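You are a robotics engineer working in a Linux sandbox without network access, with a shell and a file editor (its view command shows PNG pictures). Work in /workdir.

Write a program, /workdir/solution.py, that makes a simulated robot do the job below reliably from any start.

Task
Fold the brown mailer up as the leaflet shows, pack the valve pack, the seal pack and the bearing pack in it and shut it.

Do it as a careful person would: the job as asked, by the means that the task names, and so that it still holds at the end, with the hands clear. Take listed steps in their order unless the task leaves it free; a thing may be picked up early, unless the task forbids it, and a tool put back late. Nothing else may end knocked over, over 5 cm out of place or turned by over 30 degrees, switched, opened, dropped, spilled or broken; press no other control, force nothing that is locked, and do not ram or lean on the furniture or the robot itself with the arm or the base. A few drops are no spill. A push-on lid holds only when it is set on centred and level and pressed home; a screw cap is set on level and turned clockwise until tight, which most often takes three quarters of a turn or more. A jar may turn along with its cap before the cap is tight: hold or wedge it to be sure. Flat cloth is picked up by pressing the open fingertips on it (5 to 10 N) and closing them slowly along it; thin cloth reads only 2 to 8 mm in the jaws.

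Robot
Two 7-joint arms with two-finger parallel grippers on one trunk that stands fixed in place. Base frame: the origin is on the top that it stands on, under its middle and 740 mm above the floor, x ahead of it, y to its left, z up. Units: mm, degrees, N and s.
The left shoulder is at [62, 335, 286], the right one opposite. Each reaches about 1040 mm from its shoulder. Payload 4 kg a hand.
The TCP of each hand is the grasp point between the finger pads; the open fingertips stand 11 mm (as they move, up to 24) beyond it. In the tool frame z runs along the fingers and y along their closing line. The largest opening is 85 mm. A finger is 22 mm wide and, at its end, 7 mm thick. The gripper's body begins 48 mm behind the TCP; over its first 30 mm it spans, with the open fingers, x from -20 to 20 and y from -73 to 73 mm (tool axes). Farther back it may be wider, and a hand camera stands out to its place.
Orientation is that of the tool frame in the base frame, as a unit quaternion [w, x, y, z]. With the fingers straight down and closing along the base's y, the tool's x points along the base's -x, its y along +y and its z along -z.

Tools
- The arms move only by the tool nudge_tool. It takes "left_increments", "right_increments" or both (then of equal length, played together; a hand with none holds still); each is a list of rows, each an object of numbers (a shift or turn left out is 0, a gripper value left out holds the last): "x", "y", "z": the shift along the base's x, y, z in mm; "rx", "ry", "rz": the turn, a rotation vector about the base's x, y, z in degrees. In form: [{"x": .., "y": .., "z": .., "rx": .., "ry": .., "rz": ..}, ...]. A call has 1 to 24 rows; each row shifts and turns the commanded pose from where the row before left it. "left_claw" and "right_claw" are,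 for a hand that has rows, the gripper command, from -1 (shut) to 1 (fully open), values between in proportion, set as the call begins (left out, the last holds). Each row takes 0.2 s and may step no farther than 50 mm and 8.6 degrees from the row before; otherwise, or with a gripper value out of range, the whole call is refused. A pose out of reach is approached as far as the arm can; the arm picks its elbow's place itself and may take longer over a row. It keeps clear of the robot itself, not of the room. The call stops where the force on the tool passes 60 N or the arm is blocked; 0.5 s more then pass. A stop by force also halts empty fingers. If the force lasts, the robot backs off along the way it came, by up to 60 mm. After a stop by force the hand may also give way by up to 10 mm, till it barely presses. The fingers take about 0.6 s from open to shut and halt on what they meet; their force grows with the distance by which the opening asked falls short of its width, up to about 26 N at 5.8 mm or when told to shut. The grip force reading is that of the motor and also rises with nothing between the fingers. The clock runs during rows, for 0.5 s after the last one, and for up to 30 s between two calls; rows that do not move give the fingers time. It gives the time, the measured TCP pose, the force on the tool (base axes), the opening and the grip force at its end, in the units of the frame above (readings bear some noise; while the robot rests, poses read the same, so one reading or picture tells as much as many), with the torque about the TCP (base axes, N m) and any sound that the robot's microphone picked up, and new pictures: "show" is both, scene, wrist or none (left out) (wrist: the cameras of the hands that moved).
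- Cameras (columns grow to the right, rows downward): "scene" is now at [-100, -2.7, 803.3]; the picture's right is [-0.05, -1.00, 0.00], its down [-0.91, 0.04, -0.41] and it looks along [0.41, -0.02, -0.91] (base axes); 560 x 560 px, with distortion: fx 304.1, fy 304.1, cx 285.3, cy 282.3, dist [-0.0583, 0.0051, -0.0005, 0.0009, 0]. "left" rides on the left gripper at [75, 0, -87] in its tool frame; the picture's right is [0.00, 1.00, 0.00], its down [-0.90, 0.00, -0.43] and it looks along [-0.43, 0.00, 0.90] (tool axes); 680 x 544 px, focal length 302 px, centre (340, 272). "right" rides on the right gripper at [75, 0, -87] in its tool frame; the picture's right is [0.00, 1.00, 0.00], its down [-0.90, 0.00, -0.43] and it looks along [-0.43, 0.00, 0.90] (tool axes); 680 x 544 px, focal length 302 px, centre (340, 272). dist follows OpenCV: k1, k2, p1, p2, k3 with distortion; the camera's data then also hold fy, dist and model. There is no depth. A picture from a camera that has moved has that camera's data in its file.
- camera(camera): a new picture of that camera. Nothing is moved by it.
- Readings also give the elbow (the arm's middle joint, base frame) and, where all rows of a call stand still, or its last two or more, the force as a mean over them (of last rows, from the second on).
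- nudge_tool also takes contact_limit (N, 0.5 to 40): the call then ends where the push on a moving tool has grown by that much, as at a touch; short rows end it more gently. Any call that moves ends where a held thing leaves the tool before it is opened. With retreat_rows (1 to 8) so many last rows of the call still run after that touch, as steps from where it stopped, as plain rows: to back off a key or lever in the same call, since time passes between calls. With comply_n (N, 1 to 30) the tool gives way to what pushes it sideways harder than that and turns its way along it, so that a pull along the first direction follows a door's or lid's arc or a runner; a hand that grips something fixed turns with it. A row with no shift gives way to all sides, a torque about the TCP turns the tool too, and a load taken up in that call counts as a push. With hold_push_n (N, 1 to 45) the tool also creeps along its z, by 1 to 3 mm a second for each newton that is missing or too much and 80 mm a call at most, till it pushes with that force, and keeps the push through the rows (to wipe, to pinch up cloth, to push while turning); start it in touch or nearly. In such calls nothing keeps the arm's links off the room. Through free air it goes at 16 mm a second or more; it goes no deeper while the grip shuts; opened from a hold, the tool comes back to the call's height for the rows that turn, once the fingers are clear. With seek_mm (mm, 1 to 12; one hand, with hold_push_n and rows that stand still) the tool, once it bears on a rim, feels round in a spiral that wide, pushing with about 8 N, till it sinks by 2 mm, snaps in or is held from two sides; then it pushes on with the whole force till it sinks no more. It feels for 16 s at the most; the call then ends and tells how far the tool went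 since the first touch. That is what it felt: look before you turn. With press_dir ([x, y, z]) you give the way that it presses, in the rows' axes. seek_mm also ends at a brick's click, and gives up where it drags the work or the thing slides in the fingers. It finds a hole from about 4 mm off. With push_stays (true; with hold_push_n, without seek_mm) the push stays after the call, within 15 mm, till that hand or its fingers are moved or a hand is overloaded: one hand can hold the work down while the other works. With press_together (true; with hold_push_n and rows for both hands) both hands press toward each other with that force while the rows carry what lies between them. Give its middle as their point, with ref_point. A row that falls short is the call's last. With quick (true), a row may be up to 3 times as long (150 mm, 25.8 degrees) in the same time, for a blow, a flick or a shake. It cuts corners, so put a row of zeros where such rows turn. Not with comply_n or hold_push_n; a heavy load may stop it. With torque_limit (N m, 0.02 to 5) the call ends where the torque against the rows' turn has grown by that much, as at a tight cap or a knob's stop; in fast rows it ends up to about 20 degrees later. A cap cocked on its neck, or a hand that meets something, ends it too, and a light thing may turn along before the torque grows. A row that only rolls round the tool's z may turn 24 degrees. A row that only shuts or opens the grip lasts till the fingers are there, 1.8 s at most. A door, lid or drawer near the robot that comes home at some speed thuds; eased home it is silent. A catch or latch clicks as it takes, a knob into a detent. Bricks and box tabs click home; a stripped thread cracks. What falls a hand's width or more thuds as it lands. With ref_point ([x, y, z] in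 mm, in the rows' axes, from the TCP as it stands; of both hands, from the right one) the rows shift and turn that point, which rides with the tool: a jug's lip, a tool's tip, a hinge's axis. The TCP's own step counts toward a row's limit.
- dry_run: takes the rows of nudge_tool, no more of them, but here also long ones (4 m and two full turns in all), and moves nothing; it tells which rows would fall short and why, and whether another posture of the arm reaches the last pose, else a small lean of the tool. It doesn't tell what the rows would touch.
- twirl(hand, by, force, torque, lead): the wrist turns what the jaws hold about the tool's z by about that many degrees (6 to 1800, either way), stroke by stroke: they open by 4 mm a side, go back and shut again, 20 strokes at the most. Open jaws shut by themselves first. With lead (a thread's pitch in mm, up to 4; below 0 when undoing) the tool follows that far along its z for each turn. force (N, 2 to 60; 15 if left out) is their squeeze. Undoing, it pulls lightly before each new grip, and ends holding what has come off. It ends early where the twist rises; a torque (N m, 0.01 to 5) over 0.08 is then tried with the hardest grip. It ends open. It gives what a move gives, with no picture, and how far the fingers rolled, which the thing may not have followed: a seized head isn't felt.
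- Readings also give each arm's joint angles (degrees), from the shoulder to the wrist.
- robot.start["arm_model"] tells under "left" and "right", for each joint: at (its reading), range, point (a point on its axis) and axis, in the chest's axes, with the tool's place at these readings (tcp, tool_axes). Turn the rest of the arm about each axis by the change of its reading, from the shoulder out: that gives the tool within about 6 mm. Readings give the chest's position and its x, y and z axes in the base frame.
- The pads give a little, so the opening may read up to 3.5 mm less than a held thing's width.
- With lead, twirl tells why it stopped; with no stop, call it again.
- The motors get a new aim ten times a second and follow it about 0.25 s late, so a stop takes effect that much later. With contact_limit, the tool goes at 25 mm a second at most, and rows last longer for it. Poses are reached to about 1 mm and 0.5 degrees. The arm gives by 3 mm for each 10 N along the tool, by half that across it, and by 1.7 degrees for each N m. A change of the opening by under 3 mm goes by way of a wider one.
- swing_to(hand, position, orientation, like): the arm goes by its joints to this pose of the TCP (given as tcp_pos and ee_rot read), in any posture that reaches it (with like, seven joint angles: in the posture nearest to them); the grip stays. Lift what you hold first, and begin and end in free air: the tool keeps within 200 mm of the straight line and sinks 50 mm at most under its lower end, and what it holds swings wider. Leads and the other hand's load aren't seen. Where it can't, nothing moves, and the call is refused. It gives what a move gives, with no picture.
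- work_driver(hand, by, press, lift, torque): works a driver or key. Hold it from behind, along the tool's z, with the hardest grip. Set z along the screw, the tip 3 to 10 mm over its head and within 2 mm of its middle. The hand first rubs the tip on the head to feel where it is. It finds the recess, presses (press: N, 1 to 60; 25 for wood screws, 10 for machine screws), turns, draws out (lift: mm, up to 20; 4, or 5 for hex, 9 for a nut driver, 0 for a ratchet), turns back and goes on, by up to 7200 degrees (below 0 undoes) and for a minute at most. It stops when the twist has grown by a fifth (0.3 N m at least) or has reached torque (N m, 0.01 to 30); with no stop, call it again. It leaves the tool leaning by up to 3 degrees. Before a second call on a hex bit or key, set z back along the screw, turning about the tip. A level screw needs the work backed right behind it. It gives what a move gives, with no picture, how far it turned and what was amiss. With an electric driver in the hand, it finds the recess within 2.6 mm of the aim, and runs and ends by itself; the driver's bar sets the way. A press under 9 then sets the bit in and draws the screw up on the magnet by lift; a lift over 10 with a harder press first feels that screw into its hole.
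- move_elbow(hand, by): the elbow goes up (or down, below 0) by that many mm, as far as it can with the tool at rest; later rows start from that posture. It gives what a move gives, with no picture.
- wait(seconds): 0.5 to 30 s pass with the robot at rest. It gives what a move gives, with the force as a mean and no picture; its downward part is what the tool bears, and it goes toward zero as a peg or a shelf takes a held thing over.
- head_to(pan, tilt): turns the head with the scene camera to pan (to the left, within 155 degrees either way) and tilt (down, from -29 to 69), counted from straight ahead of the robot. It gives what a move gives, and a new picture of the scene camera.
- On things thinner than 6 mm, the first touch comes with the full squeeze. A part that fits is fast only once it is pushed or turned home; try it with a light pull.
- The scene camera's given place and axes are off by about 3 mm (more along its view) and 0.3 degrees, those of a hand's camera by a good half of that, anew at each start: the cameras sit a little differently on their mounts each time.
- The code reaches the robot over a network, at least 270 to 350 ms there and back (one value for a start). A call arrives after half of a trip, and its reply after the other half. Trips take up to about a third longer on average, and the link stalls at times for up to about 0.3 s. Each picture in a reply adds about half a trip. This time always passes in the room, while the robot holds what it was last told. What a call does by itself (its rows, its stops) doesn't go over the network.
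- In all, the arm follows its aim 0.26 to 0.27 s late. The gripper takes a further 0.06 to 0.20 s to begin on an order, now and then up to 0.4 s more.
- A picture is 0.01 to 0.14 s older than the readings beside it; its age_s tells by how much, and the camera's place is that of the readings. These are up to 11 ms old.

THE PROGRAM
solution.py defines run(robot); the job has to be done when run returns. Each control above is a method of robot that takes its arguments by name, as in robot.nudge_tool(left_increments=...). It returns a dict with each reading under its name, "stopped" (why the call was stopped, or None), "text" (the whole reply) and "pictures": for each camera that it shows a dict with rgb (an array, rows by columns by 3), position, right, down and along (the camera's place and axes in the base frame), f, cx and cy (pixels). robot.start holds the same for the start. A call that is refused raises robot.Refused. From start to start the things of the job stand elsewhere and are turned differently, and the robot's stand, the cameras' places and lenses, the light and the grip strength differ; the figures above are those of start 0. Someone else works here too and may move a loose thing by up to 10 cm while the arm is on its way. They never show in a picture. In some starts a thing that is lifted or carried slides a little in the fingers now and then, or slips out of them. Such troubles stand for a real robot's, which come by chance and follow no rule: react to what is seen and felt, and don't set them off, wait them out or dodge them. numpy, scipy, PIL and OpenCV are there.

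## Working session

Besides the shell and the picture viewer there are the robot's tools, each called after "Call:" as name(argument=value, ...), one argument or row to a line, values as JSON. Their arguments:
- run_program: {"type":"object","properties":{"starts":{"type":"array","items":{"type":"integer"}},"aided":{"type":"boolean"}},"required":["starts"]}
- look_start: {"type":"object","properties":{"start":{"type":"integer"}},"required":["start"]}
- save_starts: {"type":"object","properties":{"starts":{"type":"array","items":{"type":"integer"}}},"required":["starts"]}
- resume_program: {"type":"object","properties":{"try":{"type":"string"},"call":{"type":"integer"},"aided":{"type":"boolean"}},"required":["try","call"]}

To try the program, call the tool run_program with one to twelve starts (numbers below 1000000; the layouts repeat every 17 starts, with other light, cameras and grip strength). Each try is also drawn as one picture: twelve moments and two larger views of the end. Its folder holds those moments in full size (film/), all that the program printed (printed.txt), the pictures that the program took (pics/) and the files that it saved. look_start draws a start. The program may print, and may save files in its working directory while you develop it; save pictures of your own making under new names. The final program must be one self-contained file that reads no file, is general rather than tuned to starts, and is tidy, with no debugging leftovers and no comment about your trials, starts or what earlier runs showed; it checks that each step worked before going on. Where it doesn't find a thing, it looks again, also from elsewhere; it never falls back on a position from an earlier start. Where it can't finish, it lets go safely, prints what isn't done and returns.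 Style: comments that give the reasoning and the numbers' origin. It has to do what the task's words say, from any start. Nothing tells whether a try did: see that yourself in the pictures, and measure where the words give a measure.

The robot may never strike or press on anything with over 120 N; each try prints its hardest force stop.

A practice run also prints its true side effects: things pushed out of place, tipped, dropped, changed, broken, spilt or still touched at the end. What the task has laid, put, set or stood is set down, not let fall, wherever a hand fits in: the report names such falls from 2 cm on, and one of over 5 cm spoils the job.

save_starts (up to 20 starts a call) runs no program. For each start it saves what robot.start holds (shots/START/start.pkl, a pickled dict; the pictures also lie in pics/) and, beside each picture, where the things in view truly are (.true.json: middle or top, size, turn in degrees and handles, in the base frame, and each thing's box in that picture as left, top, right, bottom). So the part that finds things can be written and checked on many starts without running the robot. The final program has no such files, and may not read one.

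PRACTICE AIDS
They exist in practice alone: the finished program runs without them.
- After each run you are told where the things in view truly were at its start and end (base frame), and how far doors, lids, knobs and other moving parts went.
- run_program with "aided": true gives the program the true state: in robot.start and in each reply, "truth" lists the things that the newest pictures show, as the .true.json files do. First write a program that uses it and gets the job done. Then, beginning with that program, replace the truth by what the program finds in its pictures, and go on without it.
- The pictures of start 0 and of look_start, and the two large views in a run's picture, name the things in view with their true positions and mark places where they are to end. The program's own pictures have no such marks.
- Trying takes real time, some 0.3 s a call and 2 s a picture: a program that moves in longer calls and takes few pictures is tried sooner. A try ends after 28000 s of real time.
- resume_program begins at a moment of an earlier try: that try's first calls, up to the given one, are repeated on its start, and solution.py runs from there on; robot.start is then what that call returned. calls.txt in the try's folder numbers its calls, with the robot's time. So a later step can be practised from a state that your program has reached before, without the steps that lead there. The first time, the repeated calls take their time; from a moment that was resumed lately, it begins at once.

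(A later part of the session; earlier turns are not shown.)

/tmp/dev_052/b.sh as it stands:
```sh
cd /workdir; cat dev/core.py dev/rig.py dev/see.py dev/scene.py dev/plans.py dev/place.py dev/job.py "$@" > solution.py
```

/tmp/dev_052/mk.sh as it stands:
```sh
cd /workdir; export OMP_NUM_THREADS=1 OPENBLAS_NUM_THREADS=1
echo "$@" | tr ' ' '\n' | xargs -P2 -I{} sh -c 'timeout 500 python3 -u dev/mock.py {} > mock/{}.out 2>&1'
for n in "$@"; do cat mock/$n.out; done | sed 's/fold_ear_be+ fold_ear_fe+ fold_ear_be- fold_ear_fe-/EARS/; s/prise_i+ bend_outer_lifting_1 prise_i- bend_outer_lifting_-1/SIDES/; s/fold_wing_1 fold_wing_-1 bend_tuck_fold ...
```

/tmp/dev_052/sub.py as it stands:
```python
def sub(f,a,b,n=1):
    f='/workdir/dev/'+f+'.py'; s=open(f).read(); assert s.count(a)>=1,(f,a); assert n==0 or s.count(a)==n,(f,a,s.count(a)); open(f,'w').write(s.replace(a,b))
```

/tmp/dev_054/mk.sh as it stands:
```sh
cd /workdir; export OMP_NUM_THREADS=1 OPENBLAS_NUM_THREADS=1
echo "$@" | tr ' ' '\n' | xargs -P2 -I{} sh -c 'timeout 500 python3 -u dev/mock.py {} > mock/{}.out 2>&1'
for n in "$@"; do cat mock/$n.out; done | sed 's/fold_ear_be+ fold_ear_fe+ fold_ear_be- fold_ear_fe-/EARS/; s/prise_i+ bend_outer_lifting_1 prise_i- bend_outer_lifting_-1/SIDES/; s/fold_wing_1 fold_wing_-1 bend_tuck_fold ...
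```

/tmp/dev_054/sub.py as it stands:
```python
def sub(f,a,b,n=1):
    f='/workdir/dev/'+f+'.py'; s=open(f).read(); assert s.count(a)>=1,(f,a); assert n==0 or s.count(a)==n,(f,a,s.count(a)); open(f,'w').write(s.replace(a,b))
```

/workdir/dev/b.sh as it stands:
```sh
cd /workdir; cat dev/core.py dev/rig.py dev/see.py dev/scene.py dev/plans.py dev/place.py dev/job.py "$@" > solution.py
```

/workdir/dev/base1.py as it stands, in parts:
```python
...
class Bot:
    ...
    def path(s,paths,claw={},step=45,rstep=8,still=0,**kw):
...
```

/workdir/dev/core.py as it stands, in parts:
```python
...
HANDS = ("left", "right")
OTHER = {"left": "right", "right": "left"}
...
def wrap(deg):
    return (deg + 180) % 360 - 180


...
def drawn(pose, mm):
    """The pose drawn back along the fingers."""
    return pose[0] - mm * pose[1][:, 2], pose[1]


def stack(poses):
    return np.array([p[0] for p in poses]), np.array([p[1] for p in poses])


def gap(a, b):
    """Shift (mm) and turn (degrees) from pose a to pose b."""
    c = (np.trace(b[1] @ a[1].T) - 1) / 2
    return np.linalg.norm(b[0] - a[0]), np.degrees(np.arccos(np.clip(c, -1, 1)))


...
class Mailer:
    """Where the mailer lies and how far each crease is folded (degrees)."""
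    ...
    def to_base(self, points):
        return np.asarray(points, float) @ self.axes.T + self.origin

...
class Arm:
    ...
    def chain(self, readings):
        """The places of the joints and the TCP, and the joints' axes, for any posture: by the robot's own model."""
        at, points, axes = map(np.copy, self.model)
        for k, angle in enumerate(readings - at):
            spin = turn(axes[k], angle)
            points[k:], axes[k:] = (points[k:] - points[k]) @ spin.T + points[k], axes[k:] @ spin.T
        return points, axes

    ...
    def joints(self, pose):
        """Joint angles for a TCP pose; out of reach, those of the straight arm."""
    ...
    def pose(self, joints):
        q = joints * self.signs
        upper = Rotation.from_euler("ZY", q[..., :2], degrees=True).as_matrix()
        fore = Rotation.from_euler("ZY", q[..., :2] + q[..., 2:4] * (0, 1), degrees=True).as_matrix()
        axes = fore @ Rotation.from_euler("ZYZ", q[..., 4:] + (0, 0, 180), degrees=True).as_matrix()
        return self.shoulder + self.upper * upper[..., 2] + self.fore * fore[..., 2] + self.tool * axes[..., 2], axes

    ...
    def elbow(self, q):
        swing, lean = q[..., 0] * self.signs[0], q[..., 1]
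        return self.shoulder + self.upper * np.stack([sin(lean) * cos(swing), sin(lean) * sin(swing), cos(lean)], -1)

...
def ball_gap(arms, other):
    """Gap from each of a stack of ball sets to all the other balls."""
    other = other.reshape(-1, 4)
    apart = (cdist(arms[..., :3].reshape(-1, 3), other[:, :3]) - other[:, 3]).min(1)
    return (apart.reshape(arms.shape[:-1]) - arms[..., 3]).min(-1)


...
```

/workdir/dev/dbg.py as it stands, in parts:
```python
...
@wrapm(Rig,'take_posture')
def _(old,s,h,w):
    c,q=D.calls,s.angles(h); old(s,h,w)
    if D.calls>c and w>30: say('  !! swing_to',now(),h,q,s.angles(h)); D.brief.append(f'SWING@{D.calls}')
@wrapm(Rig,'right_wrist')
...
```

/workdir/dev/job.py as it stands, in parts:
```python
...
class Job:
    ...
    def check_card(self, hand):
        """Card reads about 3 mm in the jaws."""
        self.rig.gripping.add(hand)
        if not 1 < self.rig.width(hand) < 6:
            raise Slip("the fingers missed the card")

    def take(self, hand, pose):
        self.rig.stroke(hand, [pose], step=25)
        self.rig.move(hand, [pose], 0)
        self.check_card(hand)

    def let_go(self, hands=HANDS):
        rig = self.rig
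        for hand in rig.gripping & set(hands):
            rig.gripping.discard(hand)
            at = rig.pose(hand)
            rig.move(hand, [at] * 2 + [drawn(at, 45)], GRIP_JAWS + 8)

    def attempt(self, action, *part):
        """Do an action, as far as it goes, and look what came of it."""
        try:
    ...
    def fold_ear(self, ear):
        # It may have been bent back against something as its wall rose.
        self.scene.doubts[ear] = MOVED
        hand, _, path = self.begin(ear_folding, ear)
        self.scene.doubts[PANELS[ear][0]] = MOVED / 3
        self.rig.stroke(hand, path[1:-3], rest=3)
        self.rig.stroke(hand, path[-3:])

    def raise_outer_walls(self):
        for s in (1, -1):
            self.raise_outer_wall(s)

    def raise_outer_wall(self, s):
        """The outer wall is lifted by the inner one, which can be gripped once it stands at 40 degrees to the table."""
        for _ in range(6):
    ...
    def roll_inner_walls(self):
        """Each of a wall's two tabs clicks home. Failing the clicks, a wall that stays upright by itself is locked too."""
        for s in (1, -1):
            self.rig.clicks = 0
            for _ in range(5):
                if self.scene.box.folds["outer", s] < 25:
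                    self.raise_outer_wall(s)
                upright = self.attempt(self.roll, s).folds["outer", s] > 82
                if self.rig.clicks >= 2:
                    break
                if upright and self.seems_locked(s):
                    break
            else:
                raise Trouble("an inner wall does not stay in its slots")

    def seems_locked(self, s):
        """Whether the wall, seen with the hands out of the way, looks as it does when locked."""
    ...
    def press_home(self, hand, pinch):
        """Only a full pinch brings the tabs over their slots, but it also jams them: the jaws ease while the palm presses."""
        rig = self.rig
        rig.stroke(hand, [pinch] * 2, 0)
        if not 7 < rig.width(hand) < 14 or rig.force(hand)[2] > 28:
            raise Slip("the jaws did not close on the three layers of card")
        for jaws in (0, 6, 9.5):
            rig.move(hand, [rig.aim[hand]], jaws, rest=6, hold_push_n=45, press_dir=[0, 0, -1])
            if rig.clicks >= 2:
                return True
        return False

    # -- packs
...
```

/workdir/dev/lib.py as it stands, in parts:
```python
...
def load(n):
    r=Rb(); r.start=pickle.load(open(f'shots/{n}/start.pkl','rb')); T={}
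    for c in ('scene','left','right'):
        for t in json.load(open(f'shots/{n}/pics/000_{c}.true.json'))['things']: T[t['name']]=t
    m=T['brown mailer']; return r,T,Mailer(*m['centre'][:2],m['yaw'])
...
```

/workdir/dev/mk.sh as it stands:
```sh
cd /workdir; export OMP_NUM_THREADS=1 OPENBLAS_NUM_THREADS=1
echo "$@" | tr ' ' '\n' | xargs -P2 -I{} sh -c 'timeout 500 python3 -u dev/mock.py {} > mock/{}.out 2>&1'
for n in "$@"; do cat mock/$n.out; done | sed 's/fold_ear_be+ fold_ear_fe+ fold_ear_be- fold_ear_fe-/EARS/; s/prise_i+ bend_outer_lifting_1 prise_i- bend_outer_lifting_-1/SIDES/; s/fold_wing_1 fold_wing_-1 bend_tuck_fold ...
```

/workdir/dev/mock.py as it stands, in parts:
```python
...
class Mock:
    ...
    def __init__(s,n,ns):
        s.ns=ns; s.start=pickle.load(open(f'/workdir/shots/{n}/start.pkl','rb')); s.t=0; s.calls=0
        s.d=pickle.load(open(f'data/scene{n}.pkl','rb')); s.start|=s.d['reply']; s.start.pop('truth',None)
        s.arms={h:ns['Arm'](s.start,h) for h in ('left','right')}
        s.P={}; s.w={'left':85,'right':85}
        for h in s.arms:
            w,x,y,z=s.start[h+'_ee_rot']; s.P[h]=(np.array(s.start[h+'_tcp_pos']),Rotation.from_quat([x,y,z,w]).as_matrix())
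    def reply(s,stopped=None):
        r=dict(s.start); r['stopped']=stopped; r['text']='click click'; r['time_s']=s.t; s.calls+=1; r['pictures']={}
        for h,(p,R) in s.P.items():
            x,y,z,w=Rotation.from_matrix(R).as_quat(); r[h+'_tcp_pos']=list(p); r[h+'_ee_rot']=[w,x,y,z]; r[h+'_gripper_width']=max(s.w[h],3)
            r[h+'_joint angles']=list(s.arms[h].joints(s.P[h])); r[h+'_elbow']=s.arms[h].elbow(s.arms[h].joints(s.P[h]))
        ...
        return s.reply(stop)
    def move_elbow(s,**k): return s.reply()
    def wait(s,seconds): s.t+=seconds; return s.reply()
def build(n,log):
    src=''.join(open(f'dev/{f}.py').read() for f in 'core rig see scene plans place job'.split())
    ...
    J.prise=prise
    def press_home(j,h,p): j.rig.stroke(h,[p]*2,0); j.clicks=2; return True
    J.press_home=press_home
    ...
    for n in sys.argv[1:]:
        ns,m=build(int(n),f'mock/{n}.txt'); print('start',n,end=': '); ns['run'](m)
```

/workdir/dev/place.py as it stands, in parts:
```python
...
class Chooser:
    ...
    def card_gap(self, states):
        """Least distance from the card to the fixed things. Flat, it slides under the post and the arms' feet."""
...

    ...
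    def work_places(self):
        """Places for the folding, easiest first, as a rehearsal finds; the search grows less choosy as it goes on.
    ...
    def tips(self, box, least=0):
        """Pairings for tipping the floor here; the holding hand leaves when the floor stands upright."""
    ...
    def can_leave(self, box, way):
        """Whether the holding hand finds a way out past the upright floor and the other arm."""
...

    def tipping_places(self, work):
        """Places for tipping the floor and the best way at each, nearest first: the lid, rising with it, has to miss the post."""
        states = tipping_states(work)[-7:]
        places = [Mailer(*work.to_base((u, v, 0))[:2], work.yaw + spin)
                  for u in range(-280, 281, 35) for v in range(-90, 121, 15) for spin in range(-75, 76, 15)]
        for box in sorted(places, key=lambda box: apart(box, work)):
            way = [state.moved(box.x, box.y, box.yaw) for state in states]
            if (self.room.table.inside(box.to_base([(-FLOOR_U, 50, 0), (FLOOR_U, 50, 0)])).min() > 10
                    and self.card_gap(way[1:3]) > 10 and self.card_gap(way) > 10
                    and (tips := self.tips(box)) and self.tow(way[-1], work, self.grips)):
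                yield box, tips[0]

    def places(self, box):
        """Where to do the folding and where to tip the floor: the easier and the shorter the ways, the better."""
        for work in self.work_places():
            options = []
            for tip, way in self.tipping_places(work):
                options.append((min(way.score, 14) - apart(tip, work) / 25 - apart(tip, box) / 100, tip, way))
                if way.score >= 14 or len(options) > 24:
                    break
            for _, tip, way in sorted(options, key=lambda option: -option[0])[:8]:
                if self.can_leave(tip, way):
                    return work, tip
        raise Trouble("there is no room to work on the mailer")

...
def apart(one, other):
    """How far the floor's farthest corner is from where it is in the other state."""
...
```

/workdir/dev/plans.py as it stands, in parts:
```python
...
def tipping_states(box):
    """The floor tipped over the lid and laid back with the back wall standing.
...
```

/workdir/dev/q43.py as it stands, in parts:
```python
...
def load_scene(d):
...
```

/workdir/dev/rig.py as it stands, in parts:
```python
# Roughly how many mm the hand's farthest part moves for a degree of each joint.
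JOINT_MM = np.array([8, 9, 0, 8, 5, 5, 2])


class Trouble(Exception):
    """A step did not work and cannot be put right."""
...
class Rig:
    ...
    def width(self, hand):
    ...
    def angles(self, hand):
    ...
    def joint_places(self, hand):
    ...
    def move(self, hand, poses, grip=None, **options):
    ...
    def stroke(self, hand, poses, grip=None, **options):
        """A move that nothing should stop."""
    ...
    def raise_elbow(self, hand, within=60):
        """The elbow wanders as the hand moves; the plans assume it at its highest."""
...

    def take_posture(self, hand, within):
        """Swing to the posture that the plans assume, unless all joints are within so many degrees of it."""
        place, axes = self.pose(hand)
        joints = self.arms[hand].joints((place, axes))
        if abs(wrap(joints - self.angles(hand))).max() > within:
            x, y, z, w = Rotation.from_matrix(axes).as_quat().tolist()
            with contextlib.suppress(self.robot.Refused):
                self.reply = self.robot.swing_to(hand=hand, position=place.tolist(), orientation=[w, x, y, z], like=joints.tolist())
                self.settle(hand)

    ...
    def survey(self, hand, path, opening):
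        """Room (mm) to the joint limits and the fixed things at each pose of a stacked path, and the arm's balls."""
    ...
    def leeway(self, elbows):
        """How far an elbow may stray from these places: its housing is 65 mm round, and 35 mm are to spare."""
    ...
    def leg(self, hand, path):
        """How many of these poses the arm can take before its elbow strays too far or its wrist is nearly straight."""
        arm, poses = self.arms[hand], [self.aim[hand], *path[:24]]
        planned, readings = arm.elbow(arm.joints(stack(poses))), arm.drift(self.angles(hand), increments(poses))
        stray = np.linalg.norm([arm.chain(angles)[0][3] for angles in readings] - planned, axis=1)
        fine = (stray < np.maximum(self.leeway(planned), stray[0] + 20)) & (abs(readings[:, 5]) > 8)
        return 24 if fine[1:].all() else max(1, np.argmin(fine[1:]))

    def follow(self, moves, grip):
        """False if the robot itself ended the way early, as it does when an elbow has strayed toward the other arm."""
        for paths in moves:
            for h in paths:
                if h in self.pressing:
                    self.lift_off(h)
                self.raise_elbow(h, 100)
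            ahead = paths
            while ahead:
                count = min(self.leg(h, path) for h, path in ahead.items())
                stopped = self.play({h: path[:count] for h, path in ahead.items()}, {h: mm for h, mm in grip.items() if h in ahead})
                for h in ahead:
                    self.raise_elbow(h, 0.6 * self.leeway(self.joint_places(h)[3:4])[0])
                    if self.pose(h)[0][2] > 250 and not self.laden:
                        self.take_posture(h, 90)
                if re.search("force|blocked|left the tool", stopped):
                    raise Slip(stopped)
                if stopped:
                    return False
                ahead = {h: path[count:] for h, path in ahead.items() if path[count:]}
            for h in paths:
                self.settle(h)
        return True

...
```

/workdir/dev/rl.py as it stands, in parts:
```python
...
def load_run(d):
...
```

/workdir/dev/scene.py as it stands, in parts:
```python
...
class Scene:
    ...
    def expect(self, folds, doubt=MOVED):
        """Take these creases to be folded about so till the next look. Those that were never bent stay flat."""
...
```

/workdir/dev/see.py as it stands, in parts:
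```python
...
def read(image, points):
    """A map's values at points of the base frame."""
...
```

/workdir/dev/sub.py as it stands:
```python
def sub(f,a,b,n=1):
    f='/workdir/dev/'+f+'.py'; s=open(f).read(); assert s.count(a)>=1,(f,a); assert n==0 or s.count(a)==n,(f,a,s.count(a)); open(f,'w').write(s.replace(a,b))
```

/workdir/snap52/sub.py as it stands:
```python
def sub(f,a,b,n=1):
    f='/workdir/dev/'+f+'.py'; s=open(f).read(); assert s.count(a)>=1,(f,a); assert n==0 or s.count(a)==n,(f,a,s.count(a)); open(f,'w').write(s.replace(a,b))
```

```bash
cd /workdir && grep -n '!!\|fold_ear' runs/061_start115/log.txt | head -30; Q=1 python3 dev/q41.py 061_start115 right 165 200
```

```text
118:fold_ear be+ [143 304s]
130:fold_ear fe+ [159 327s]
137:fold_ear be- [168 341s]
150:  !! Slip stopped in row 6 (right hand): the arm was blocked (upper arm on something outside); the commanded pose is now the measured one [184 375s]
152:fold_ear fe- [187 376s]
220:  !! Slip the arms find no way to work together [270 507s]
222:  !! easier [345 240  58] cpu 1
265:  !! Slip the long walls were not drawn upright [325 591s]
281:  !! Slip the long walls were not drawn upright [344 618s]
301:  !! Slip the other hand has lost its hold [370 656s]
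311:  !! Slip the long walls were not drawn upright [381 670s]
323:  !! Slip the other hand has lost its hold [396 688s]
165 nudge_  tcp [334. 195.  26.] elb [224. -33. 536.] [218. -29. 535.] [62. 54. -0. 75.  0. 49. 94.] [62. 54. -0. 75. -0. 49. 94.] 361.0 
169 nudge_ 1 tcp [330. 187.  27.] elb [224. -34. 536.] [216. -30. 536.] [62. 54. -1. 76.  1. 50. 94.] [62. 53. -0. 76. -0. 50. 94.] 361.0 
170 nudge_ 1 tcp [329. 186.  39.] elb [221. -39. 543.] [214. -34. 543.] [62. 52. -1. 76.  1. 52. 94.] [62. 52. -0. 76. -0. 52. 94.] 359.0 
171 nudge_ 24 tcp [181. 124.  56.] elb [ 383. -213.  529.] [ 194. -108.  618.] [ 21.  55. -56. 126. -66. -18.  75.] [  59.   38.   -0.  127. -107.   26.  106.] 122.0 
172 move_e 113.44028405113147 tcp [181. 124.  55.] elb [ 285. -163.  597.] [ 194. -107.  617.] [ 38.  43. -29. 126.  46.  -9. -42.] [  59.   38.   -0.  127. -107.   26.  106.] 225.0 
173 move_e 45.104224007048174 tcp [181. 124.  55.] elb [ 252. -143.  612.] [ 194. -107.  617.] [ 46.  40. -18. 126.  65. -16. -64.] [  59.   38.   -0.  127. -108.   26.  106.] 266.0 
177 nudge_  tcp [181. 124.  55.] elb [ 252. -143.  612.] [ 194. -107.  617.] [ 46.  40. -18. 126.  65. -16. -64.] [  59.   38.   -0.  127. -107.   26.  106.] 266.0 
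178 nudge_  tcp [182. 124.  55.] elb [ 252. -143.  612.] [ 194. -107.  617.] [ 46.  40. -18. 126.  65. -16. -64.] [  59.   38.   -0.  127. -107.   26.  106.] 266.0 
179 nudge_  tcp [181. 124.  55.] elb [ 252. -143.  612.] [ 194. -107.  617.] [ 46.  40. -18. 126.  65. -16. -64.] [  59.   38.   -0.  127. -107.   26.  106.] 266.0 
180 nudge_  tcp [181. 124.  55.] elb [ 252. -143.  612.] [ 194. -107.  617.] [ 46.  40. -18. 126.  65. -16. -64.] [  59.   38.   -0.  127. -107.   26.  106.] 266.0 
184 nudge_ 11 tcp [256. 126.  73.] elb [ 423. -268.  488.] [ 225. -127.  615.] [ 11.  62. -68. 110.  61.  34. -41.] [ 51.  38.  -0. 111. -57.  32.  62.] 55.0 
188 move_e 151.09769012713173 tcp [258. 126.  73.] elb [ 248. -148.  613.] [ 226. -128.  616.] [ 46.  39.  -7. 111. -51.  29.  58.] [ 51.  38.  -0. 111. -57.  32.  62.] 265.0 
189 nudge_  tcp [258. 126.  73.] elb [ 248. -148.  613.] [ 226. -128.  616.] [ 46.  39.  -7. 111. -51.  29.  58.] [ 51.  38.  -0. 111. -57.  32.  63.] 265.0 
190 nudge_ 21 tcp [372.  42.  54.] elb [ 254. -161.  620.] [ 231. -143.  622.] [ 43.  37.  -7. 110.   1.  21. 109.] [ 48.  37.  -0. 110. -11.  21. 119.] 252.0 
194 nudge_ 5 tcp [389.  62.  54.] elb [ 263. -152.  612.] [ 242. -134.  611.] [ 42.  40.  -7. 104.  -0.  25. 112.] [ 47.  39.  -0. 105. -11.  25. 122.] 249.0 
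198 nudge_  tcp [388.  61.  53.] elb [ 264. -155.  610.] [ 241. -134.  611.] [ 42.  40.  -7. 105.  -0.  25. 112.] [ 47.  39.  -0. 105. -11.  25. 122.] 249.0 
199 nudge_  tcp [388.  61.  53.] elb [ 264. -155.  610.] [ 241. -134.  611.] [ 42.  40.  -7. 105.  -0.  25. 112.] [ 47.  39.  -0. 105. -11.  25. 122.] 249.0 
200 nudge_  tcp [388.  61.  53.] elb [ 264. -155.  610.] [ 241. -134.  611.] [ 42.  40.  -7. 105.  -0.  25. 112.] [ 47.  39.  -0. 105. -11.  25. 122.] 249.0 
```

```bash
cd /workdir && cat > dev/q46.py <<'E'
# posture error at each look (i.e. before strokes), with the deviation that a swing would have and the arms' gap
exec(open('/workdir/dev/rl.py').read())
for d in sys.argv[1:]:
    L,rig=load_run(d); looks={l['call'] for l in L['looks']}; out=[]; n=0
    for c,nm,k,x in L['replies']:
        if c in looks and 'left_elbow' in x:
            rig.reply=x
            for h in HANDS:
                arm=rig.arms[h]; q=arm.joints(rig.pose(h)); a=rig.angles(h); dq=wrap(q-a); n+=1
                if abs(dq).max()>15 and rig.pose(h)[0][2]<250:
                    dev=max(np.linalg.norm(arm.chain(a+dq*s)[0][7]-(1-s)*arm.chain(a)[0][7]-s*arm.chain(a+dq)[0][7]) for s in (.25,.5,.75))
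                    g=ball_gap(rig.survey(h,stack([rig.pose(h)]),0)[1],rig.survey(OTHER[h],stack([rig.pose(OTHER[h])]),0)[1])[0]
                    out.append(f"{c}{h[0]}:dq{abs(dq).max():.0f}/e{np.linalg.norm(arm.elbow(q)-x[h+'_elbow']):.0f}/q6 {q[5]:.0f}/dev{dev:.0f}/g{g:.0f}")
    print(d,n,len(out),' '.join(out[:14]))
E
python3 dev/q46.py $(ls runs | grep ^061)
```

```text
061_start102 108 28 27r:dq16/e53/q6 37/dev3/g81 33r:dq16/e54/q6 37/dev3/g86 42r:dq16/e48/q6 43/dev2/g62 141r:dq20/e60/q6 39/dev4/g137 147r:dq20/e60/q6 39/dev4/g144 152r:dq25/e72/q6 49/dev5/g93 191l:dq20/e61/q6 53/dev4/g235 191r:dq20/e69/q6 19/dev5/g235 197l:dq20/e61/q6 53/dev4/g236 197r:dq42/e162/q6 19/dev33/g236 205l:dq52/e147/q6 70/dev18/g95 205r:dq42/e162/q6 19/dev33/g95 213l:dq20/e47/q6 29/dev4/g165 219l:dq21/e43/q6 26/dev4/g165
061_start104 118 31 96l:dq16/e59/q6 39/dev3/g129 96r:dq24/e58/q6 27/dev6/g129 102l:dq16/e60/q6 39/dev3/g133 102r:dq25/e51/q6 24/dev5/g133 107r:dq25/e51/q6 24/dev5/g82 111r:dq25/e51/q6 24/dev5/g102 116r:dq24/e51/q6 24/dev5/g79 128l:dq21/e61/q6 29/dev4/g140 128r:dq23/e68/q6 38/dev5/g140 134l:dq20/e51/q6 26/dev3/g144 134r:dq23/e68/q6 38/dev5/g144 139l:dq20/e51/q6 26/dev3/g91 139r:dq28/e79/q6 48/dev7/g91 182l:dq16/e35/q6 51/dev2/g79
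061_start105 122 25 42l:dq23/e55/q6 59/dev4/g526 47l:dq23/e56/q6 30/dev5/g57 47r:dq21/e47/q6 28/dev4/g57 53l:dq23/e56/q6 30/dev5/g57 53r:dq27/e55/q6 24/dev5/g57 62l:dq25/e41/q6 38/dev3/g33 62r:dq27/e56/q6 25/dev5/g33 133l:dq18/e50/q6 49/dev3/g91 137l:dq16/e45/q6 29/dev4/g130 165r:dq23/e70/q6 32/dev7/g134 170r:dq29/e77/q6 24/dev10/g81 179r:dq18/e43/q6 30/dev3/g128 185r:dq19/e38/q6 26/dev3/g125 194r:dq19/e41/q6 27/dev3/g74
061_start106 116 37 18l:dq22/e43/q6 24/dev4/g63 24l:dq22/e43/q6 24/dev4/g68 32l:dq23/e44/q6 34/dev3/g38 39r:dq20/e65/q6 56/dev4/g81 45r:dq15/e55/q6 57/dev3/g171 50r:dq15/e55/q6 57/dev3/g160 77r:dq17/e59/q6 58/dev3/g155 85r:dq19/e59/q6 76/dev3/g155 89l:dq15/e41/q6 77/dev2/g99 89r:dq15/e45/q6 25/dev2/g99 95l:dq15/e41/q6 77/dev2/g101 95r:dq16/e38/q6 22/dev2/g101 100l:dq16/e42/q6 76/dev2/g88 100r:dq16/e39/q6 22/dev2/g88
061_start107 128 39 90l:dq23/e73/q6 81/dev5/g283 130r:dq16/e50/q6 61/dev3/g71 135r:dq16/e50/q6 61/dev3/g71 140r:dq16/e49/q6 63/dev3/g69 146l:dq18/e53/q6 59/dev3/g116 152l:dq18/e53/q6 59/dev3/g115 157l:dq19/e54/q6 56/dev3/g91 183r:dq168/e63/q6 26/dev119/g144 188r:dq168/e64/q6 26/dev119/g149 193r:dq104/e255/q6 33/dev97/g85 199r:dq18/e62/q6 38/dev4/g148 204r:dq17/e59/q6 41/dev4/g111 210l:dq19/e38/q6 25/dev3/g115 216l:dq19/e38/q6 25/dev3/g115
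061_start108 0 0 
061_start109 126 48 67l:dq21/e53/q6 58/dev3/g530 72r:dq23/e72/q6 21/dev7/g63 78r:dq20/e62/q6 18/dev5/g67 86r:dq21/e64/q6 18/dev6/g40 144l:dq20/e52/q6 79/dev4/g98 144r:dq22/e60/q6 25/dev4/g98 150l:dq20/e51/q6 79/dev4/g97 150r:dq24/e53/q6 21/dev4/g97 155l:dq19/e48/q6 78/dev3/g87 155r:dq24/e52/q6 21/dev4/g87 169r:dq24/e68/q6 29/dev5/g140 175r:dq24/e64/q6 26/dev5/g144 180l:dq16/e42/q6 48/dev2/g93 180r:dq24/e64/q6 26/dev5/g93
061_start111 124 20 32r:dq19/e35/q6 37/dev2/g526 67r:dq19/e58/q6 48/dev3/g169 116r:dq17/e55/q6 74/dev3/g149 120l:dq15/e41/q6 73/dev2/g98 126l:dq15/e39/q6 73/dev2/g98 131l:dq16/e42/q6 73/dev2/g90 149l:dq18/e49/q6 46/dev3/g91 153l:dq15/e38/q6 26/dev3/g117 168r:dq18/e52/q6 38/dev3/g142 174r:dq18/e52/q6 38/dev3/g145 179r:dq23/e64/q6 47/dev4/g90 184r:dq20/e57/q6 25/dev6/g107 189r:dq19/e41/q6 21/dev4/g82 212l:dq15/e31/q6 50/dev1/g118
061_start112 122 29 64r:dq17/e35/q6 27/dev2/g26 74l:dq16/e47/q6 36/dev3/g69 74r:dq18/e60/q6 28/dev4/g69 80l:dq16/e47/q6 36/dev3/g75 80r:dq17/e57/q6 24/dev4/g75 88l:dq19/e42/q6 51/dev2/g37 88r:dq17/e58/q6 25/dev4/g37 124l:dq15/e51/q6 87/dev2/g80 174r:dq21/e66/q6 40/dev4/g139 180r:dq21/e66/q6 40/dev4/g143 185r:dq26/e74/q6 50/dev6/g91 190r:dq24/e69/q6 29/dev8/g119 195r:dq22/e56/q6 25/dev6/g92 237l:dq37/e96/q6 70/dev9/g93
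061_start115 114 11 60r:dq19/e36/q6 53/dev4/g98 66r:dq17/e30/q6 49/dev4/g100 74r:dq17/e34/q6 49/dev4/g81 90l:dq21/e70/q6 82/dev4/g337 173r:dq172/e69/q6 26/dev117/g145 180r:dq172/e69/q6 26/dev116/g145 184r:dq118/e274/q6 32/dev117/g93 225l:dq17/e34/q6 38/dev2/g118 232r:dq20/e42/q6 32/dev4/g170 238r:dq20/e38/q6 28/dev3/g173 246r:dq20/e39/q6 28/dev4/g78
061_start116 118 27 11r:dq19/e69/q6 38/dev4/g64 17r:dq19/e69/q6 38/dev4/g71 25r:dq25/e65/q6 48/dev4/g43 30r:dq18/e67/q6 37/dev4/g69 37r:dq25/e69/q6 48/dev4/g45 107l:dq18/e67/q6 39/dev4/g135 107r:dq19/e46/q6 27/dev3/g135 113l:dq18/e67/q6 39/dev4/g133 113r:dq20/e39/q6 25/dev3/g133 118r:dq20/e39/q6 25/dev3/g77 122r:dq20/e39/q6 25/dev3/g101 127r:dq20/e39/q6 25/dev3/g75 164l:dq17/e51/q6 38/dev3/g120 170l:dq17/e51/q6 38/dev3/g127
061_start118 126 36 29l:dq19/e42/q6 23/dev3/g29 29r:dq16/e51/q6 31/dev3/g29 35l:dq16/e35/q6 19/dev2/g25 35r:dq16/e51/q6 31/dev3/g25 44l:dq19/e34/q6 18/dev2/g25 44r:dq18/e44/q6 38/dev2/g25 190l:dq16/e45/q6 47/dev3/g127 218r:dq22/e66/q6 33/dev6/g149 223r:dq29/e76/q6 24/dev10/g86 228r:dq18/e39/q6 29/dev3/g166 234r:dq17/e37/q6 26/dev3/g166 242r:dq18/e39/q6 26/dev3/g118 266l:dq24/e60/q6 70/dev3/g97 272l:dq18/e40/q6 29/dev3/g125
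```

```bash
cd /workdir && grep -h '^places\|^  tip ' runs/05[5-9]*/log.txt runs/06[01]*/log.txt | cut -c1-150 | paste - - | head -50; for r in 055_start74 058_start91 061_start108; do echo $r; grep -v '^  ' runs/$r/log.txt | head -12; done; python3 - <<'E'
import pickle
s=pickle.load(open('/workdir/shots/0/start.pkl','rb')); print(s['arm_model']['left']['range'])
E
```

```text
places [255. -21.  82.] [345   0  90] [390.  -0.  90.] cpu 17	  tip 21 right lean(-0,-10,+u)@[-30. -72.  37.] hold lean(-0,22,+u)@[ 45. 150.   7.]
places [221. 331. 111.] [345   0  90] [390.  -0.  90.] cpu 17	  tip 17 left lean(-0,-10,-u)@[ 30. -72.  34.] hold lean(-0,22,-u)@[-45. 150.   7.]
places [186.  92. 100.] [345   0  90] [390.  -0.  90.] cpu 17	  tip 20 right lean(-0,-10,+u)@[-30. -72.  34.] hold lean(-0,22,+v)@[ 45. 150.   8.]
places [254. 397. 200.] [305 240  66] [432. 414.  96.] cpu 35	  tip 14 left lean(15,-10,+u)@[ 65. -72.  35.] hold lean(-0,12,+u)@[-80. 150.   6.]
places [ 129. -138.  268.] [325  40  78] [398. 168.  63.] cpu 39	  tip 5 left lean(30,-9,+u)@[ 65. -72.  37.] hold lean(-0,12,+u)@[-80. 150.   6.]
places [196. 139. 111.] [345   0  90] [390.  -0.  90.] cpu 18	  tip 20 right lean(-0,-10,+u)@[-30. -72.  33.] hold lean(-0,22,+v)@[ 45. 150.   8.]
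places [278. -13.  74.] [345   0  90] [390.  -0.  90.] cpu 18	  tip 20 right lean(-0,-10,+u)@[-30. -72.  37.] hold lean(-0,22,+u)@[ 45. 150.   7.]
places [ 233. -239.   81.] [345   0  90] [390.  -0.  90.] cpu 19	  tip 19 left lean(-0,-10,-u)@[ 30. -72.  37.] hold lean(-0,22,+v)@[-45. 150.   8.]
places [244. 449. 213.] [345 240  66] [404. 482. 111.] cpu 39	  tip 10 left lean(30,-9,+u)@[ 30. -72.  32.] hold lean(-0,22,+v)@[-80. 115.   8.]
places [289. 194. 108.] [345   0  90] [390.  -0.  90.] cpu 16	  tip 21 right lean(-0,-10,+u)@[-30. -72.  35.] hold lean(-0,22,+v)@[ 45. 150.   8.]
places [ 249. -282.  110.] [345   0  90] [390.  -0.  90.] cpu 19	  tip 21 right lean(-0,-10,+u)@[-30. -72.  38.] hold lean(-0,22,+u)@[ 45. 150.   7.]
places [289. 195. 108.] [345   0  90] [390.  -0.  90.] cpu 12	  tip 21 right lean(-0,-10,+u)@[-30. -72.  38.] hold lean(-0,22,+v)@[ 45. 150.   8.]
places [ 248. -281.  110.] [345   0  90] [390.  -0.  90.] cpu 16	  tip 21 right lean(-0,-10,+u)@[-30. -72.  36.] hold lean(-0,22,+v)@[ 45. 150.   8.]
places [255. -21.  82.] [345   0  90] [390.  -0.  90.] cpu 14	  tip 21 right lean(-0,-10,+u)@[-30. -72.  36.] hold lean(-0,22,+u)@[ 45. 150.   7.]
places [287.  82.  68.] [345   0  90] [390.  -0.  90.] cpu 13	  tip 20 left lean(-0,-10,-u)@[ 30. -72.  37.] hold lean(-0,22,+v)@[-45. 150.   8.]
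places [259. -67.  55.] [345   0  90] [390.  -0.  90.] cpu 14	  tip 18 left lean(-0,-10,-u)@[ 30. -72.  36.] hold lean(-0,22,+v)@[-45. 150.   8.]
places [222. 332. 111.] [345   0  90] [390.  -0.  90.] cpu 13	  tip 17 left lean(-0,-10,-u)@[ 30. -72.  33.] hold lean(-0,22,+v)@[-45. 150.   8.]
places [253. 398. 200.] [305 240  66] [432. 414.  96.] cpu 24	  tip 14 left lean(15,-10,+u)@[ 65. -72.  34.] hold lean(-0,12,+u)@[-80. 150.   6.]
places [ 129. -138.  268.] [325  40  78] [398. 168.  63.] cpu 29	  tip 2 left lean(30,-9,+u)@[ 65. -72.  37.] hold lean(-0,12,+u)@[-80. 150.   6.]
places [197. 139. 110.] [345   0  90] [390.  -0.  90.] cpu 13	  tip 20 right lean(-0,-10,+u)@[-30. -72.  31.] hold lean(-0,22,+v)@[ 45. 150.   8.]
places [ 186. -154.  275.] [345   0  90] [375.  70. 105.] cpu 18	  tip 11 right lean(-0,-10,+u)@[-30. -72.  37.] hold lean(-0,22,+u)@[ 45. 150.   7.]
places [ 232. -239.   81.] [325   0  90] [385.  -0.  90.] cpu 15	  tip 19 left lean(-0,-10,-u)@[ 30. -72.  37.] hold lean(-0,22,+v)@[-45. 150.   8.]
places [244. 449. 213.] [345 240  66] [404. 482. 111.] cpu 28	  tip 10 left lean(30,-9,+u)@[ 30. -72.  33.] hold lean(-0,22,+v)@[-80. 115.   8.]
places [254. -20.  82.] [345   0  90] [390.  -0.  90.] cpu 19	  tip 21 right lean(-0,-10,+u)@[-30. -72.  37.] hold lean(-0,22,+u)@[ 45. 150.   7.]
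places [259. -66.  55.] [345   0  90] [390.  -0.  90.] cpu 19	  tip 18 left lean(-0,-10,-u)@[ 30. -72.  37.] hold lean(-0,22,+v)@[-45. 150.   8.]
places [220. 331. 111.] [345   0  90] [390.  -0.  90.] cpu 16	  tip 17 left lean(-0,-10,-u)@[ 30. -72.  33.] hold lean(-0,22,-u)@[-45. 150.   7.]
places [186.  91. 100.] [345   0  90] [390.  -0.  90.] cpu 17	  tip 20 right lean(-0,-10,+u)@[-30. -72.  34.] hold lean(-0,22,+v)@[ 45. 150.   8.]
places [253. 398. 200.] [305 240  66] [432. 414.  96.] cpu 34	  tip 14 left lean(15,-10,+u)@[ 65. -72.  34.] hold lean(-0,12,+u)@[-80. 150.   6.]
places [199. 139. 110.] [345   0  90] [390.  -0.  90.] cpu 18	  tip 20 right lean(-0,-10,+u)@[-30. -72.  31.] hold lean(-0,22,+v)@[ 45. 150.   8.]
places [156.  -8. 109.] [325   0  90] [385.  -0.  90.] cpu 19	  tip 20 right lean(-0,-10,+u)@[-30. -72.  35.] hold lean(-0,22,+v)@[ 45. 150.   8.]
places [ 186. -153.  275.] [345   0  90] [390.  70.  90.] cpu 19	  tip 13 left lean(-15,-10,-u)@[ 65. -72.  36.] hold lean(-0,22,+v)@[-80. 115.   8.]
places [245. 449. 213.] [345 240  66] [404. 482. 111.] cpu 36	  tip 10 left lean(30,-9,+u)@[ 30. -72.  34.] hold lean(-0,22,+v)@[-80. 115.   8.]
places [ 245. -114.   55.] [345   0  90] [390.  -0.  90.] cpu 19	  tip 19 left lean(-0,-10,-u)@[ 30. -72.  37.] hold lean(-0,22,+v)@[-45. 150.   8.]
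places [ 250. -281.  110.] [345   0  90] [390.  -0.  90.] cpu 19	  tip 21 right lean(-0,-10,+u)@[-30. -72.  35.] hold lean(-0,22,+v)@[ 45. 150.   8.]
055_start74
places [ 129. -138.  268.] [325  40  78] [398. 168.  63.] cpu 39
carry valve pack spare_places [9 21s]
carry seal pack spare_places [26 84s]
swing [42 121s]
swing [64 198s]
swing [83 242s]
prise front [102 292s]
haul [127 336s]
drag [137 359s]
tip_floor [138 362s]
haul [163 417s]
drag [173 442s]
058_start91
places [ 129. -138.  268.] [325  40  78] [398. 168.  63.] cpu 29
carry valve pack spare_places [10 26s]
carry seal pack spare_places [26 85s]
swing [42 114s]
prise front [60 177s]
prise front [90 229s]
haul [102 246s]
drag [109 259s]
tip_floor [111 267s]
haul [138 323s]
drag [146 343s]
overfold [153 353s]
061_start108
stand_back [10 27s]
[[-175.0, 175.0], [-126.0, 126.0], [-175.0, 175.0], [2.0, 145.0], [-175.0, 175.0], [-117.0, 117.0], [-175.0, 175.0]]
```

```bash
cd /workdir && time python3 dev/q43.py 061_start108 058_start91 055_start74
```

```text
061_start108 [(305, 40, 78), (305, 0, 90), (325, 0, 78)] 27
[] 0 4
[] 0 3
058_start91 [(305, 0, 90), (325, 40, 78), (325, 0, 78), (325, 0, 90)] 15
[] 0 2
[(398, 168, 63, 0, True)] 1 4
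055_start74 [(305, 0, 90), (325, 40, 78), (325, 0, 78)] 14
[] 0 3
[(398, 168, 63, 1, True)] 1 6
real	1m22.764s
user	1m22.071s
sys	0m0.798s
```

```bash
cd /workdir && cat > /tmp/e.py <<'E'
exec(open('dev/sub.py').read())
sub('place','''    def tipping_places(self, work):
        """Places for tipping the floor and the best way at each, nearest first: the lid, rising with it, has to miss the post."""
        states = tipping_states(work)[-7:]
        places = [Mailer(*work.to_base((u, v, 0))[:2], work.yaw + spin)
                  for u in range(-280, 281, 35) for v in range(-90, 121, 15) for spin in range(-75, 76, 15)]
''','''    def tipping_places(self, work, pitch, spare, least):
        """Places for tipping the floor and the best way at each, nearest first: the lid, rising with it, has to miss the post."""
        states = tipping_states(work)[-7:]
        places = [Mailer(*work.to_base((u, v, 0))[:2], work.yaw + spin) for u in np.arange(-280, 281, 35 * pitch)
                  for v in np.arange(-90, 121, 15 * pitch) for spin in np.arange(-75, 76, 15 * pitch)]
''')
sub('place','''                    and self.card_gap(way[1:3]) > 10 and self.card_gap(way) > 10
                    and (tips := self.tips(box)) and''','''                    and self.card_gap(way[1:3]) > spare and self.card_gap(way) > spare
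                    and (tips := self.tips(box, least)) and''')
sub('place','''        """Where to do the folding and where to tip the floor: the easier and the shorter the ways, the better."""
        for work in self.work_places():
            options = []
            for tip, way in self.tipping_places(work):
''','''        """Where to do the folding and where to tip the floor: the easier and the shorter the ways, the better.

        Where room is short, places are tried at half the pitch, and in the end with less to spare."""
        for search, work in itertools.product(((1, 10, 5), (0.5, 8, 5), (0.5, 2, -4)), self.work_places()):
            options = []
            for tip, way in self.tipping_places(work, *search):
''')
E
python3 /tmp/e.py; cat > dev/q47.py <<'E'
sys_argv=__import__('sys').argv; ds=sys_argv[1:]; del sys_argv[1:]
exec(open('/workdir/dev/q43.py').read())
for d in ds:
    rig,sc,ch=load_scene(d); t=time.time(); Wp=ch.work_places(); print(d,[(w.x,w.y,w.yaw) for w in Wp],round(time.time()-t),flush=True)
    for search in ((1,10,5),(.5,8,5)):
      for w in Wp[:3]:
        t=time.time(); tips=list(itertools.islice(ch.tipping_places(w,*search),25)); tips.sort(key=lambda o:-(min(o[1].score,14)-apart(o[0],w)/25-apart(o[0],sc.box)/100))
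        print(search,[(round(b.x),round(b.y),round(b.yaw),round(y.score),ch.can_leave(b,y)) for b,y in tips[:5]],len(tips),round(time.time()-t),flush=True)
E
export OMP_NUM_THREADS=1 OPENBLAS_NUM_THREADS=1; (python3 dev/q47.py 061_start108 > /tmp/a.txt 2>&1 &  python3 dev/q47.py 058_start91 > /tmp/b.txt 2>&1; wait); cat /tmp/a.txt /tmp/b.txt
```

```text
061_start108 [(305, 40, 78), (305, 0, 90), (325, 0, 78)] 20
(1, 10, 5) [] 0 4
(1, 10, 5) [] 0 4
(1, 10, 5) [] 0 4
(0.5, 8, 5) [(330, 196, 108, 14, True), (407, 197, 70, 11, True), (422, 230, 70, 9, True), (426, 247, 70, 7, True)] 4 30
(0.5, 8, 5) [(342, 192, 105, 8, True), (342, 175, 105, 6, True)] 2 27
(0.5, 8, 5) [(328, 196, 108, 13, True)] 1 35
058_start91 [(305, 0, 90), (325, 40, 78), (325, 0, 78), (325, 0, 90)] 16
(1, 10, 5) [] 0 3
(1, 10, 5) [] 0 5
(1, 10, 5) [] 0 4
(0.5, 8, 5) [(342, 175, 105, 9, True), (342, 192, 105, 8, True), (335, 158, 98, 5, True)] 3 26
(0.5, 8, 5) [(336, 199, 108, 13, True), (424, 252, 70, 8, True)] 2 39
(0.5, 8, 5) [(336, 195, 108, 15, True), (328, 196, 108, 13, True), (329, -198, 70, 9, True), (431, 246, 70, 13, True), (424, 247, 70, 11, True)] 5 40
```

```bash
cd /workdir && cat > /tmp/e.py <<'E'
exec(open('dev/sub.py').read())
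sub('mock','''s.start=pickle.load(open(f'/workdir/shots/{n}/start.pkl','rb')); s.t=0; s.calls=0
        s.d=pickle.load(open(f'data/scene{n}.pkl','rb'))''','''run='_' in n; s.start=pickle.load(open(f'runs/{n}/log.pkl','rb'))['start'] if run else pickle.load(open(f'/workdir/shots/{n}/start.pkl','rb')); s.t=0; s.calls=0
        s.d=pickle.load(open(f'runs/{n}/scene.pkl' if run else f'data/scene{n}.pkl','rb'))''')
sub('mock',"ns,m=build(int(n),","ns,m=build(n,")
sub('mock',"    def move_elbow(s,**k): return s.reply()\n","    def move_elbow(s,**k): return s.reply()\n    def swing_to(s,**k): return s.reply()\n")
sub('mock',"j.clicks=2","j.rig.clicks=2")

# posture
sub('rig','''    def take_posture(self, hand, within):
        """Swing to the posture that the plans assume, unless all joints are within so many degrees of it."""
        place, axes = self.pose(hand)
        joints = self.arms[hand].joints((place, axes))
        if abs(wrap(joints - self.angles(hand))).max() > within:
''','''    def take_posture(self, hand, within, room=np.inf):
        """Swing to the posture that the plans assume, unless all joints are within so many degrees of it or the tool lacks the room."""
        arm, (place, axes), now = self.arms[hand], self.pose(hand), self.angles(hand)
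        joints = arm.joints((place, axes))
        first, middle, last = (arm.chain(angles)[0][-1] for angles in np.linspace(now, joints, 3))
        if abs(wrap(joints - now)).max() > within and np.linalg.norm(middle - (first + last) / 2) < room:
''')
sub('rig','''        fine = (stray < np.maximum(self.leeway(planned), stray[0] + 20)) & (abs(readings[:, 5]) > 8)
        return 24 if fine[1:].all() else max(1, np.argmin(fine[1:]))
''','''        fine = (stray < np.maximum(self.leeway(planned), stray[0] + 20)) & (abs(readings[:, 5]) > 8)
        fine &= np.cumsum(abs(readings[:, 5]) < NEARLY_STRAIGHT - 10) < 5
        return 24 if fine[1:].all() else max(1, np.argmin(fine[1:]))

    def mend_posture(self, hand):
        """Lifting the elbow keeps the tool still but stops some 50 mm short, which a nearly straight wrist cannot afford.

        A swing is exact, but may go round the other arm if that is close."""
        balls = [self.survey(h, stack([self.pose(h)]), self.opening[h])[1] for h in HANDS]
        swing = self.arms[hand].joints(self.pose(hand))[5] < NEARLY_STRAIGHT and ball_gap(*balls)[0] > 50
        if swing:
            self.take_posture(hand, 10, 6)
        self.raise_elbow(hand, 0.6 * self.leeway(self.joint_places(hand)[3:4])[0])
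        if swing:
            self.take_posture(hand, 10, 8)
        if self.pose(hand)[0][2] > 250 and not self.laden:
            self.take_posture(hand, 90)
''')
sub('rig','''                    self.raise_elbow(h, 0.6 * self.leeway(self.joint_places(h)[3:4])[0])
                    if self.pose(h)[0][2] > 250 and not self.laden:
                        self.take_posture(h, 90)
''','''                    self.mend_posture(h)
''')
sub('rig','''JOINT_MM = np.array([8, 9, 0, 8, 5, 5, 2])
''','''JOINT_MM = np.array([8, 9, 0, 8, 5, 5, 2])
# With its wrist bent by fewer degrees than this, an arm strays fast and unforeseeably from its planned posture.
NEARLY_STRAIGHT = 42
''')
sub('dbg','''def _(old,s,h,w):
    c,q=D.calls,s.angles(h); old(s,h,w)
''','''def _(old,s,h,w,*x):
    c,q,t,p=D.calls,s.angles(h),s.reply['time_s'],s.pose(h); old(s,h,w,*x)
    if D.calls>c and x: say('    swing',now(),h,q.round(),s.angles(h).round(),f"{s.reply['time_s']-t:.1f}s tool {gap(p,s.pose(h))[0]:.1f}",s.reply['stopped'] or '')
''')

# ear
sub('job','''        self.rig.stroke(hand, path[1:-3], rest=3)
        self.rig.stroke(hand, path[-3:])

    def raise_outer_walls''','''        try:
            self.rig.stroke(hand, path[1:-3], rest=3)
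            self.rig.stroke(hand, path[-3:])
        except Slip:
            self.scene.expect({ear: 45})
            self.rig.move(hand, [drawn(self.rig.pose(hand), 50)])
            raise

    def raise_outer_walls''')

# take
sub('job','''        self.rig.stroke(hand, [pose], step=25)
        self.rig.move(hand, [pose], 0)
        self.check_card(hand)
''','''        rig = self.rig
        rig.stroke(hand, [pose], step=25)
        rig.move(hand, [pose], 0)
        # A slanting panel can wedge itself with its edge on a pad; it comes free as the hand draws back.
        if 5 < rig.width(hand) < 14:
            rig.move(hand, [drawn(rig.pose(hand), 2)], rest=2)
        self.check_card(hand)
''')
sub('job','''            rig.move(hand, [rig.aim[hand]], jaws, rest=6, hold_push_n=45, press_dir=[0, 0, -1])
            if rig.clicks >= 2:
                return True
        return False
''','''            rig.move(hand, [rig.aim[hand]], jaws, rest=6, hold_push_n=45, press_dir=[0, 0, -1])
        return rig.clicks >= 2
''')
sub('job','''        """Each of a wall's two tabs clicks home. Failing the clicks, a wall that stays upright by itself is locked too."""
        for s in (1, -1):
            self.rig.clicks = 0
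            for _ in range(5):
                if self.scene.box.folds["outer", s] < 25:
                    self.raise_outer_wall(s)
                upright = self.attempt(self.roll, s).folds["outer", s] > 82
                if self.rig.clicks >= 2:
                    break
                if upright and self.seems_locked(s):
                    break
            else:
                raise Trouble("an inner wall does not stay in its slots")
''','''        """A side that gives trouble is put off, as the box is held otherwise for the other one."""
        sides = [1, -1]
        for _ in range(5):
            s = sides.pop(0)
            if not self.roll_inner_wall(s):
                sides.append(s)
            if not sides:
                return
        raise Trouble("an inner wall does not stay in its slots")

    def roll_inner_wall(self, s):
        """Each of a wall's two tabs clicks home. Failing the clicks, a wall that stays upright by itself is locked too."""
        self.rig.clicks = 0
        for _ in range(3):
            if self.scene.box.folds["outer", s] < 25:
                self.raise_outer_wall(s)
            upright = self.attempt(self.roll, s).folds["outer", s] > 82
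            if self.rig.clicks >= 2 or upright and self.seems_locked(s):
                return True
        return False
''')
E
python3 /tmp/e.py && time sh dev/mk.sh 061_start108 058_start91; grep -A12 '!!' runs/061_start118/log.txt | cut -c1-170 | head -70
```

```text
start 061_start108: valve-sp seal-sp swing WALLS overfold EARS prise_i+ bend_outer_lifting_1 !! MOCK call 112 {'arms': (-6,)} prise_i- bend_outer_lifting_-1 !! MOCK call 127 {'arms': (-6,)} roll_1 roll_-1 valve-IN seal-IN bearing-IN FLAPS push_lid shut stand_back [220 673s] cpu 90
start 058_start91: valve-sp seal-sp swing swing WALLS overfold EARS SIDES !! MOCK call 118 {'arms': (-6,)} roll_1 roll_-1 valve-IN seal-IN bearing-IN FLAPS push_lid shut stand_back [211 674s] cpu 124
  !! Slip the fingers missed the card [66 162s]
    [67 163s] r[-30. -74.  83.] F[-0.8  0.5 -0.1] w37.8
  look[70 164s] (232,-283,109) shift 18 edges 279 stray 0.033 n2 cpu 0.8 front=56
haul [70 164s]
    [71 169s] r[-30. -80.  89.] F[-0.3 -0.3 -0.4] w72.1 l[ 422. -377.  265.] F[-0.1  0.1 -1. ] w0.0
  look[74 171s] (232,-283,109) shift 0 edges 295 stray 0.031 n2 cpu 0.8 front=57
    [75 174s] r[-31. -73.  41.] F[-0.3  0.2  0.4] w72.1
    [76 176s] r[-31. -69.  36.] F[1.2 4.4 8.9] w8.4
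  !! Slip the fingers missed the card [76 176s]
    [77 177s] r[-32. -78.  84.] F[-0.4 -0.3 -0.6] w37.9
  look[80 179s] (216,-288,109) shift 18 edges 284 stray 0.033 n2 cpu 0.9 front=56
haul [80 179s]
    [81 184s] r[-31. -82.  90.] F[-0.7  0.   0.5] w71.9 l[ 424. -391.  266.] F[-0.4 -0.7 -0.1] w0.0
  look[84 185s] (216,-289,109) shift 0 edges 292 stray 0.031 n2 cpu 0.5 front=57
    [85 188s] r[-29. -72.  38.] F[0.3 0.2 0.7] w71.9
    [86 190s] r[-29. -67.  35.] F[-0.7  5.1 14.7] w6.0
  !! Slip the fingers missed the card [86 190s]
    [87 191s] r[-27. -75.  80.] F[0.  0.3 0.2] w37.9
  look[90 193s] (205,-292,109) shift 12 edges 227 stray 0.031 n2 cpu 0.6 front=59
haul [90 193s]
    [91 197s] r[-29. -81.  88.] F[ 0.8 -0.1  0.2] w72.2 l[ 424. -403.  265.] F[-0.1  1.  -0.6] w0.0
  look[94 199s] (203,-292,109) shift 2 edges 300 stray 0.032 n2 cpu 0.8 front=57
    [95 202s] r[-30. -74.  40.] F[0.  0.6 0.4] w72.2
    [96 204s] r[-30. -69.  35.] F[ 0.4  4.4 10.5] w8.1
  !! Slip the fingers missed the card [96 204s]
    [97 205s] r[-29. -80.  82.] F[-1.7  0.5 -0.6] w38.4
  look[100 206s] (196,-295,109) shift 8 edges 278 stray 0.030 n4 cpu 1.2 front=58
haul [100 206s]
    [101 212s] r[-30. -82.  90.] F[ 0.7 -0.5  0.7] w72.2 l[ 426. -412.  266.] F[-0.  -0.4  0.1] w0.0
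  look[104 214s] (196,-296,109) shift 1 edges 287 stray 0.033 n2 cpu 0.5 front=57
    [105 217s] r[-29. -74.  39.] F[-0.5 -0.8  0.3] w72.2
    [106 219s] r[-29. -70.  35.] F[ 0.4  4.6 13.9] w4.2
drag [106 219s]
    [107 223s] r[-29. -72.  36.] F[-0.3  0.4  1.7] w3.4
  tip 21 right lean(-0,-10,+u)@[-30. -72.  35.] hold lean(-0,22,+v)@[ 45. 150.   8.]
tip_floor [107 223s]
  look[110 225s] (389,-2,90) shift 3 edges 311 stray 0.036 n2 cpu 0.8 front=81
real	2m4.815s
user	3m32.529s
sys	0m1.969s
```

```bash
cd /workdir && grep -h '^places\|^  tip ' mock/061_start108.txt mock/058_start91.txt; sh dev/mk.sh 5 13 && sh dev/b.sh dev/dbg.py && rm -rf snap63 && mkdir snap63 && cp dev/{core,rig,see,scene,plans,place,job,dbg}.py snap63/ && python3 -c "import ast;ast.parse(open('solution.py').read())"
```

```text
places [ 127. -139.  268.] [305  40  78] [330. 196. 108.] cpu 51
  tip 5 left lean(-15,-10,-u)@[ 30. -72.  31.] hold lean(-0,22,-u)@[-45. 150.   7.]
places [ 129. -138.  268.] [305   0  90] [342. 175. 105.] cpu 47
  tip 9 left lean(-15,-10,-u)@[ 65. -72.  31.] hold lean(-0,22,+v)@[-80. 115.   8.]
start 5: valve-sp seal-sp bearing-sp prise_front haul drag haul drag tip_floor drag BOX valve-IN seal-IN bearing-IN FLAPS push_lid shut stand_back [217 660s] cpu 33
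start 13: valve-sp seal-sp bearing-sp prise_front haul drag haul drag tip_floor drag BOX valve-IN seal-IN bearing-IN FLAPS push_lid shut stand_back [228 705s] cpu 27
```

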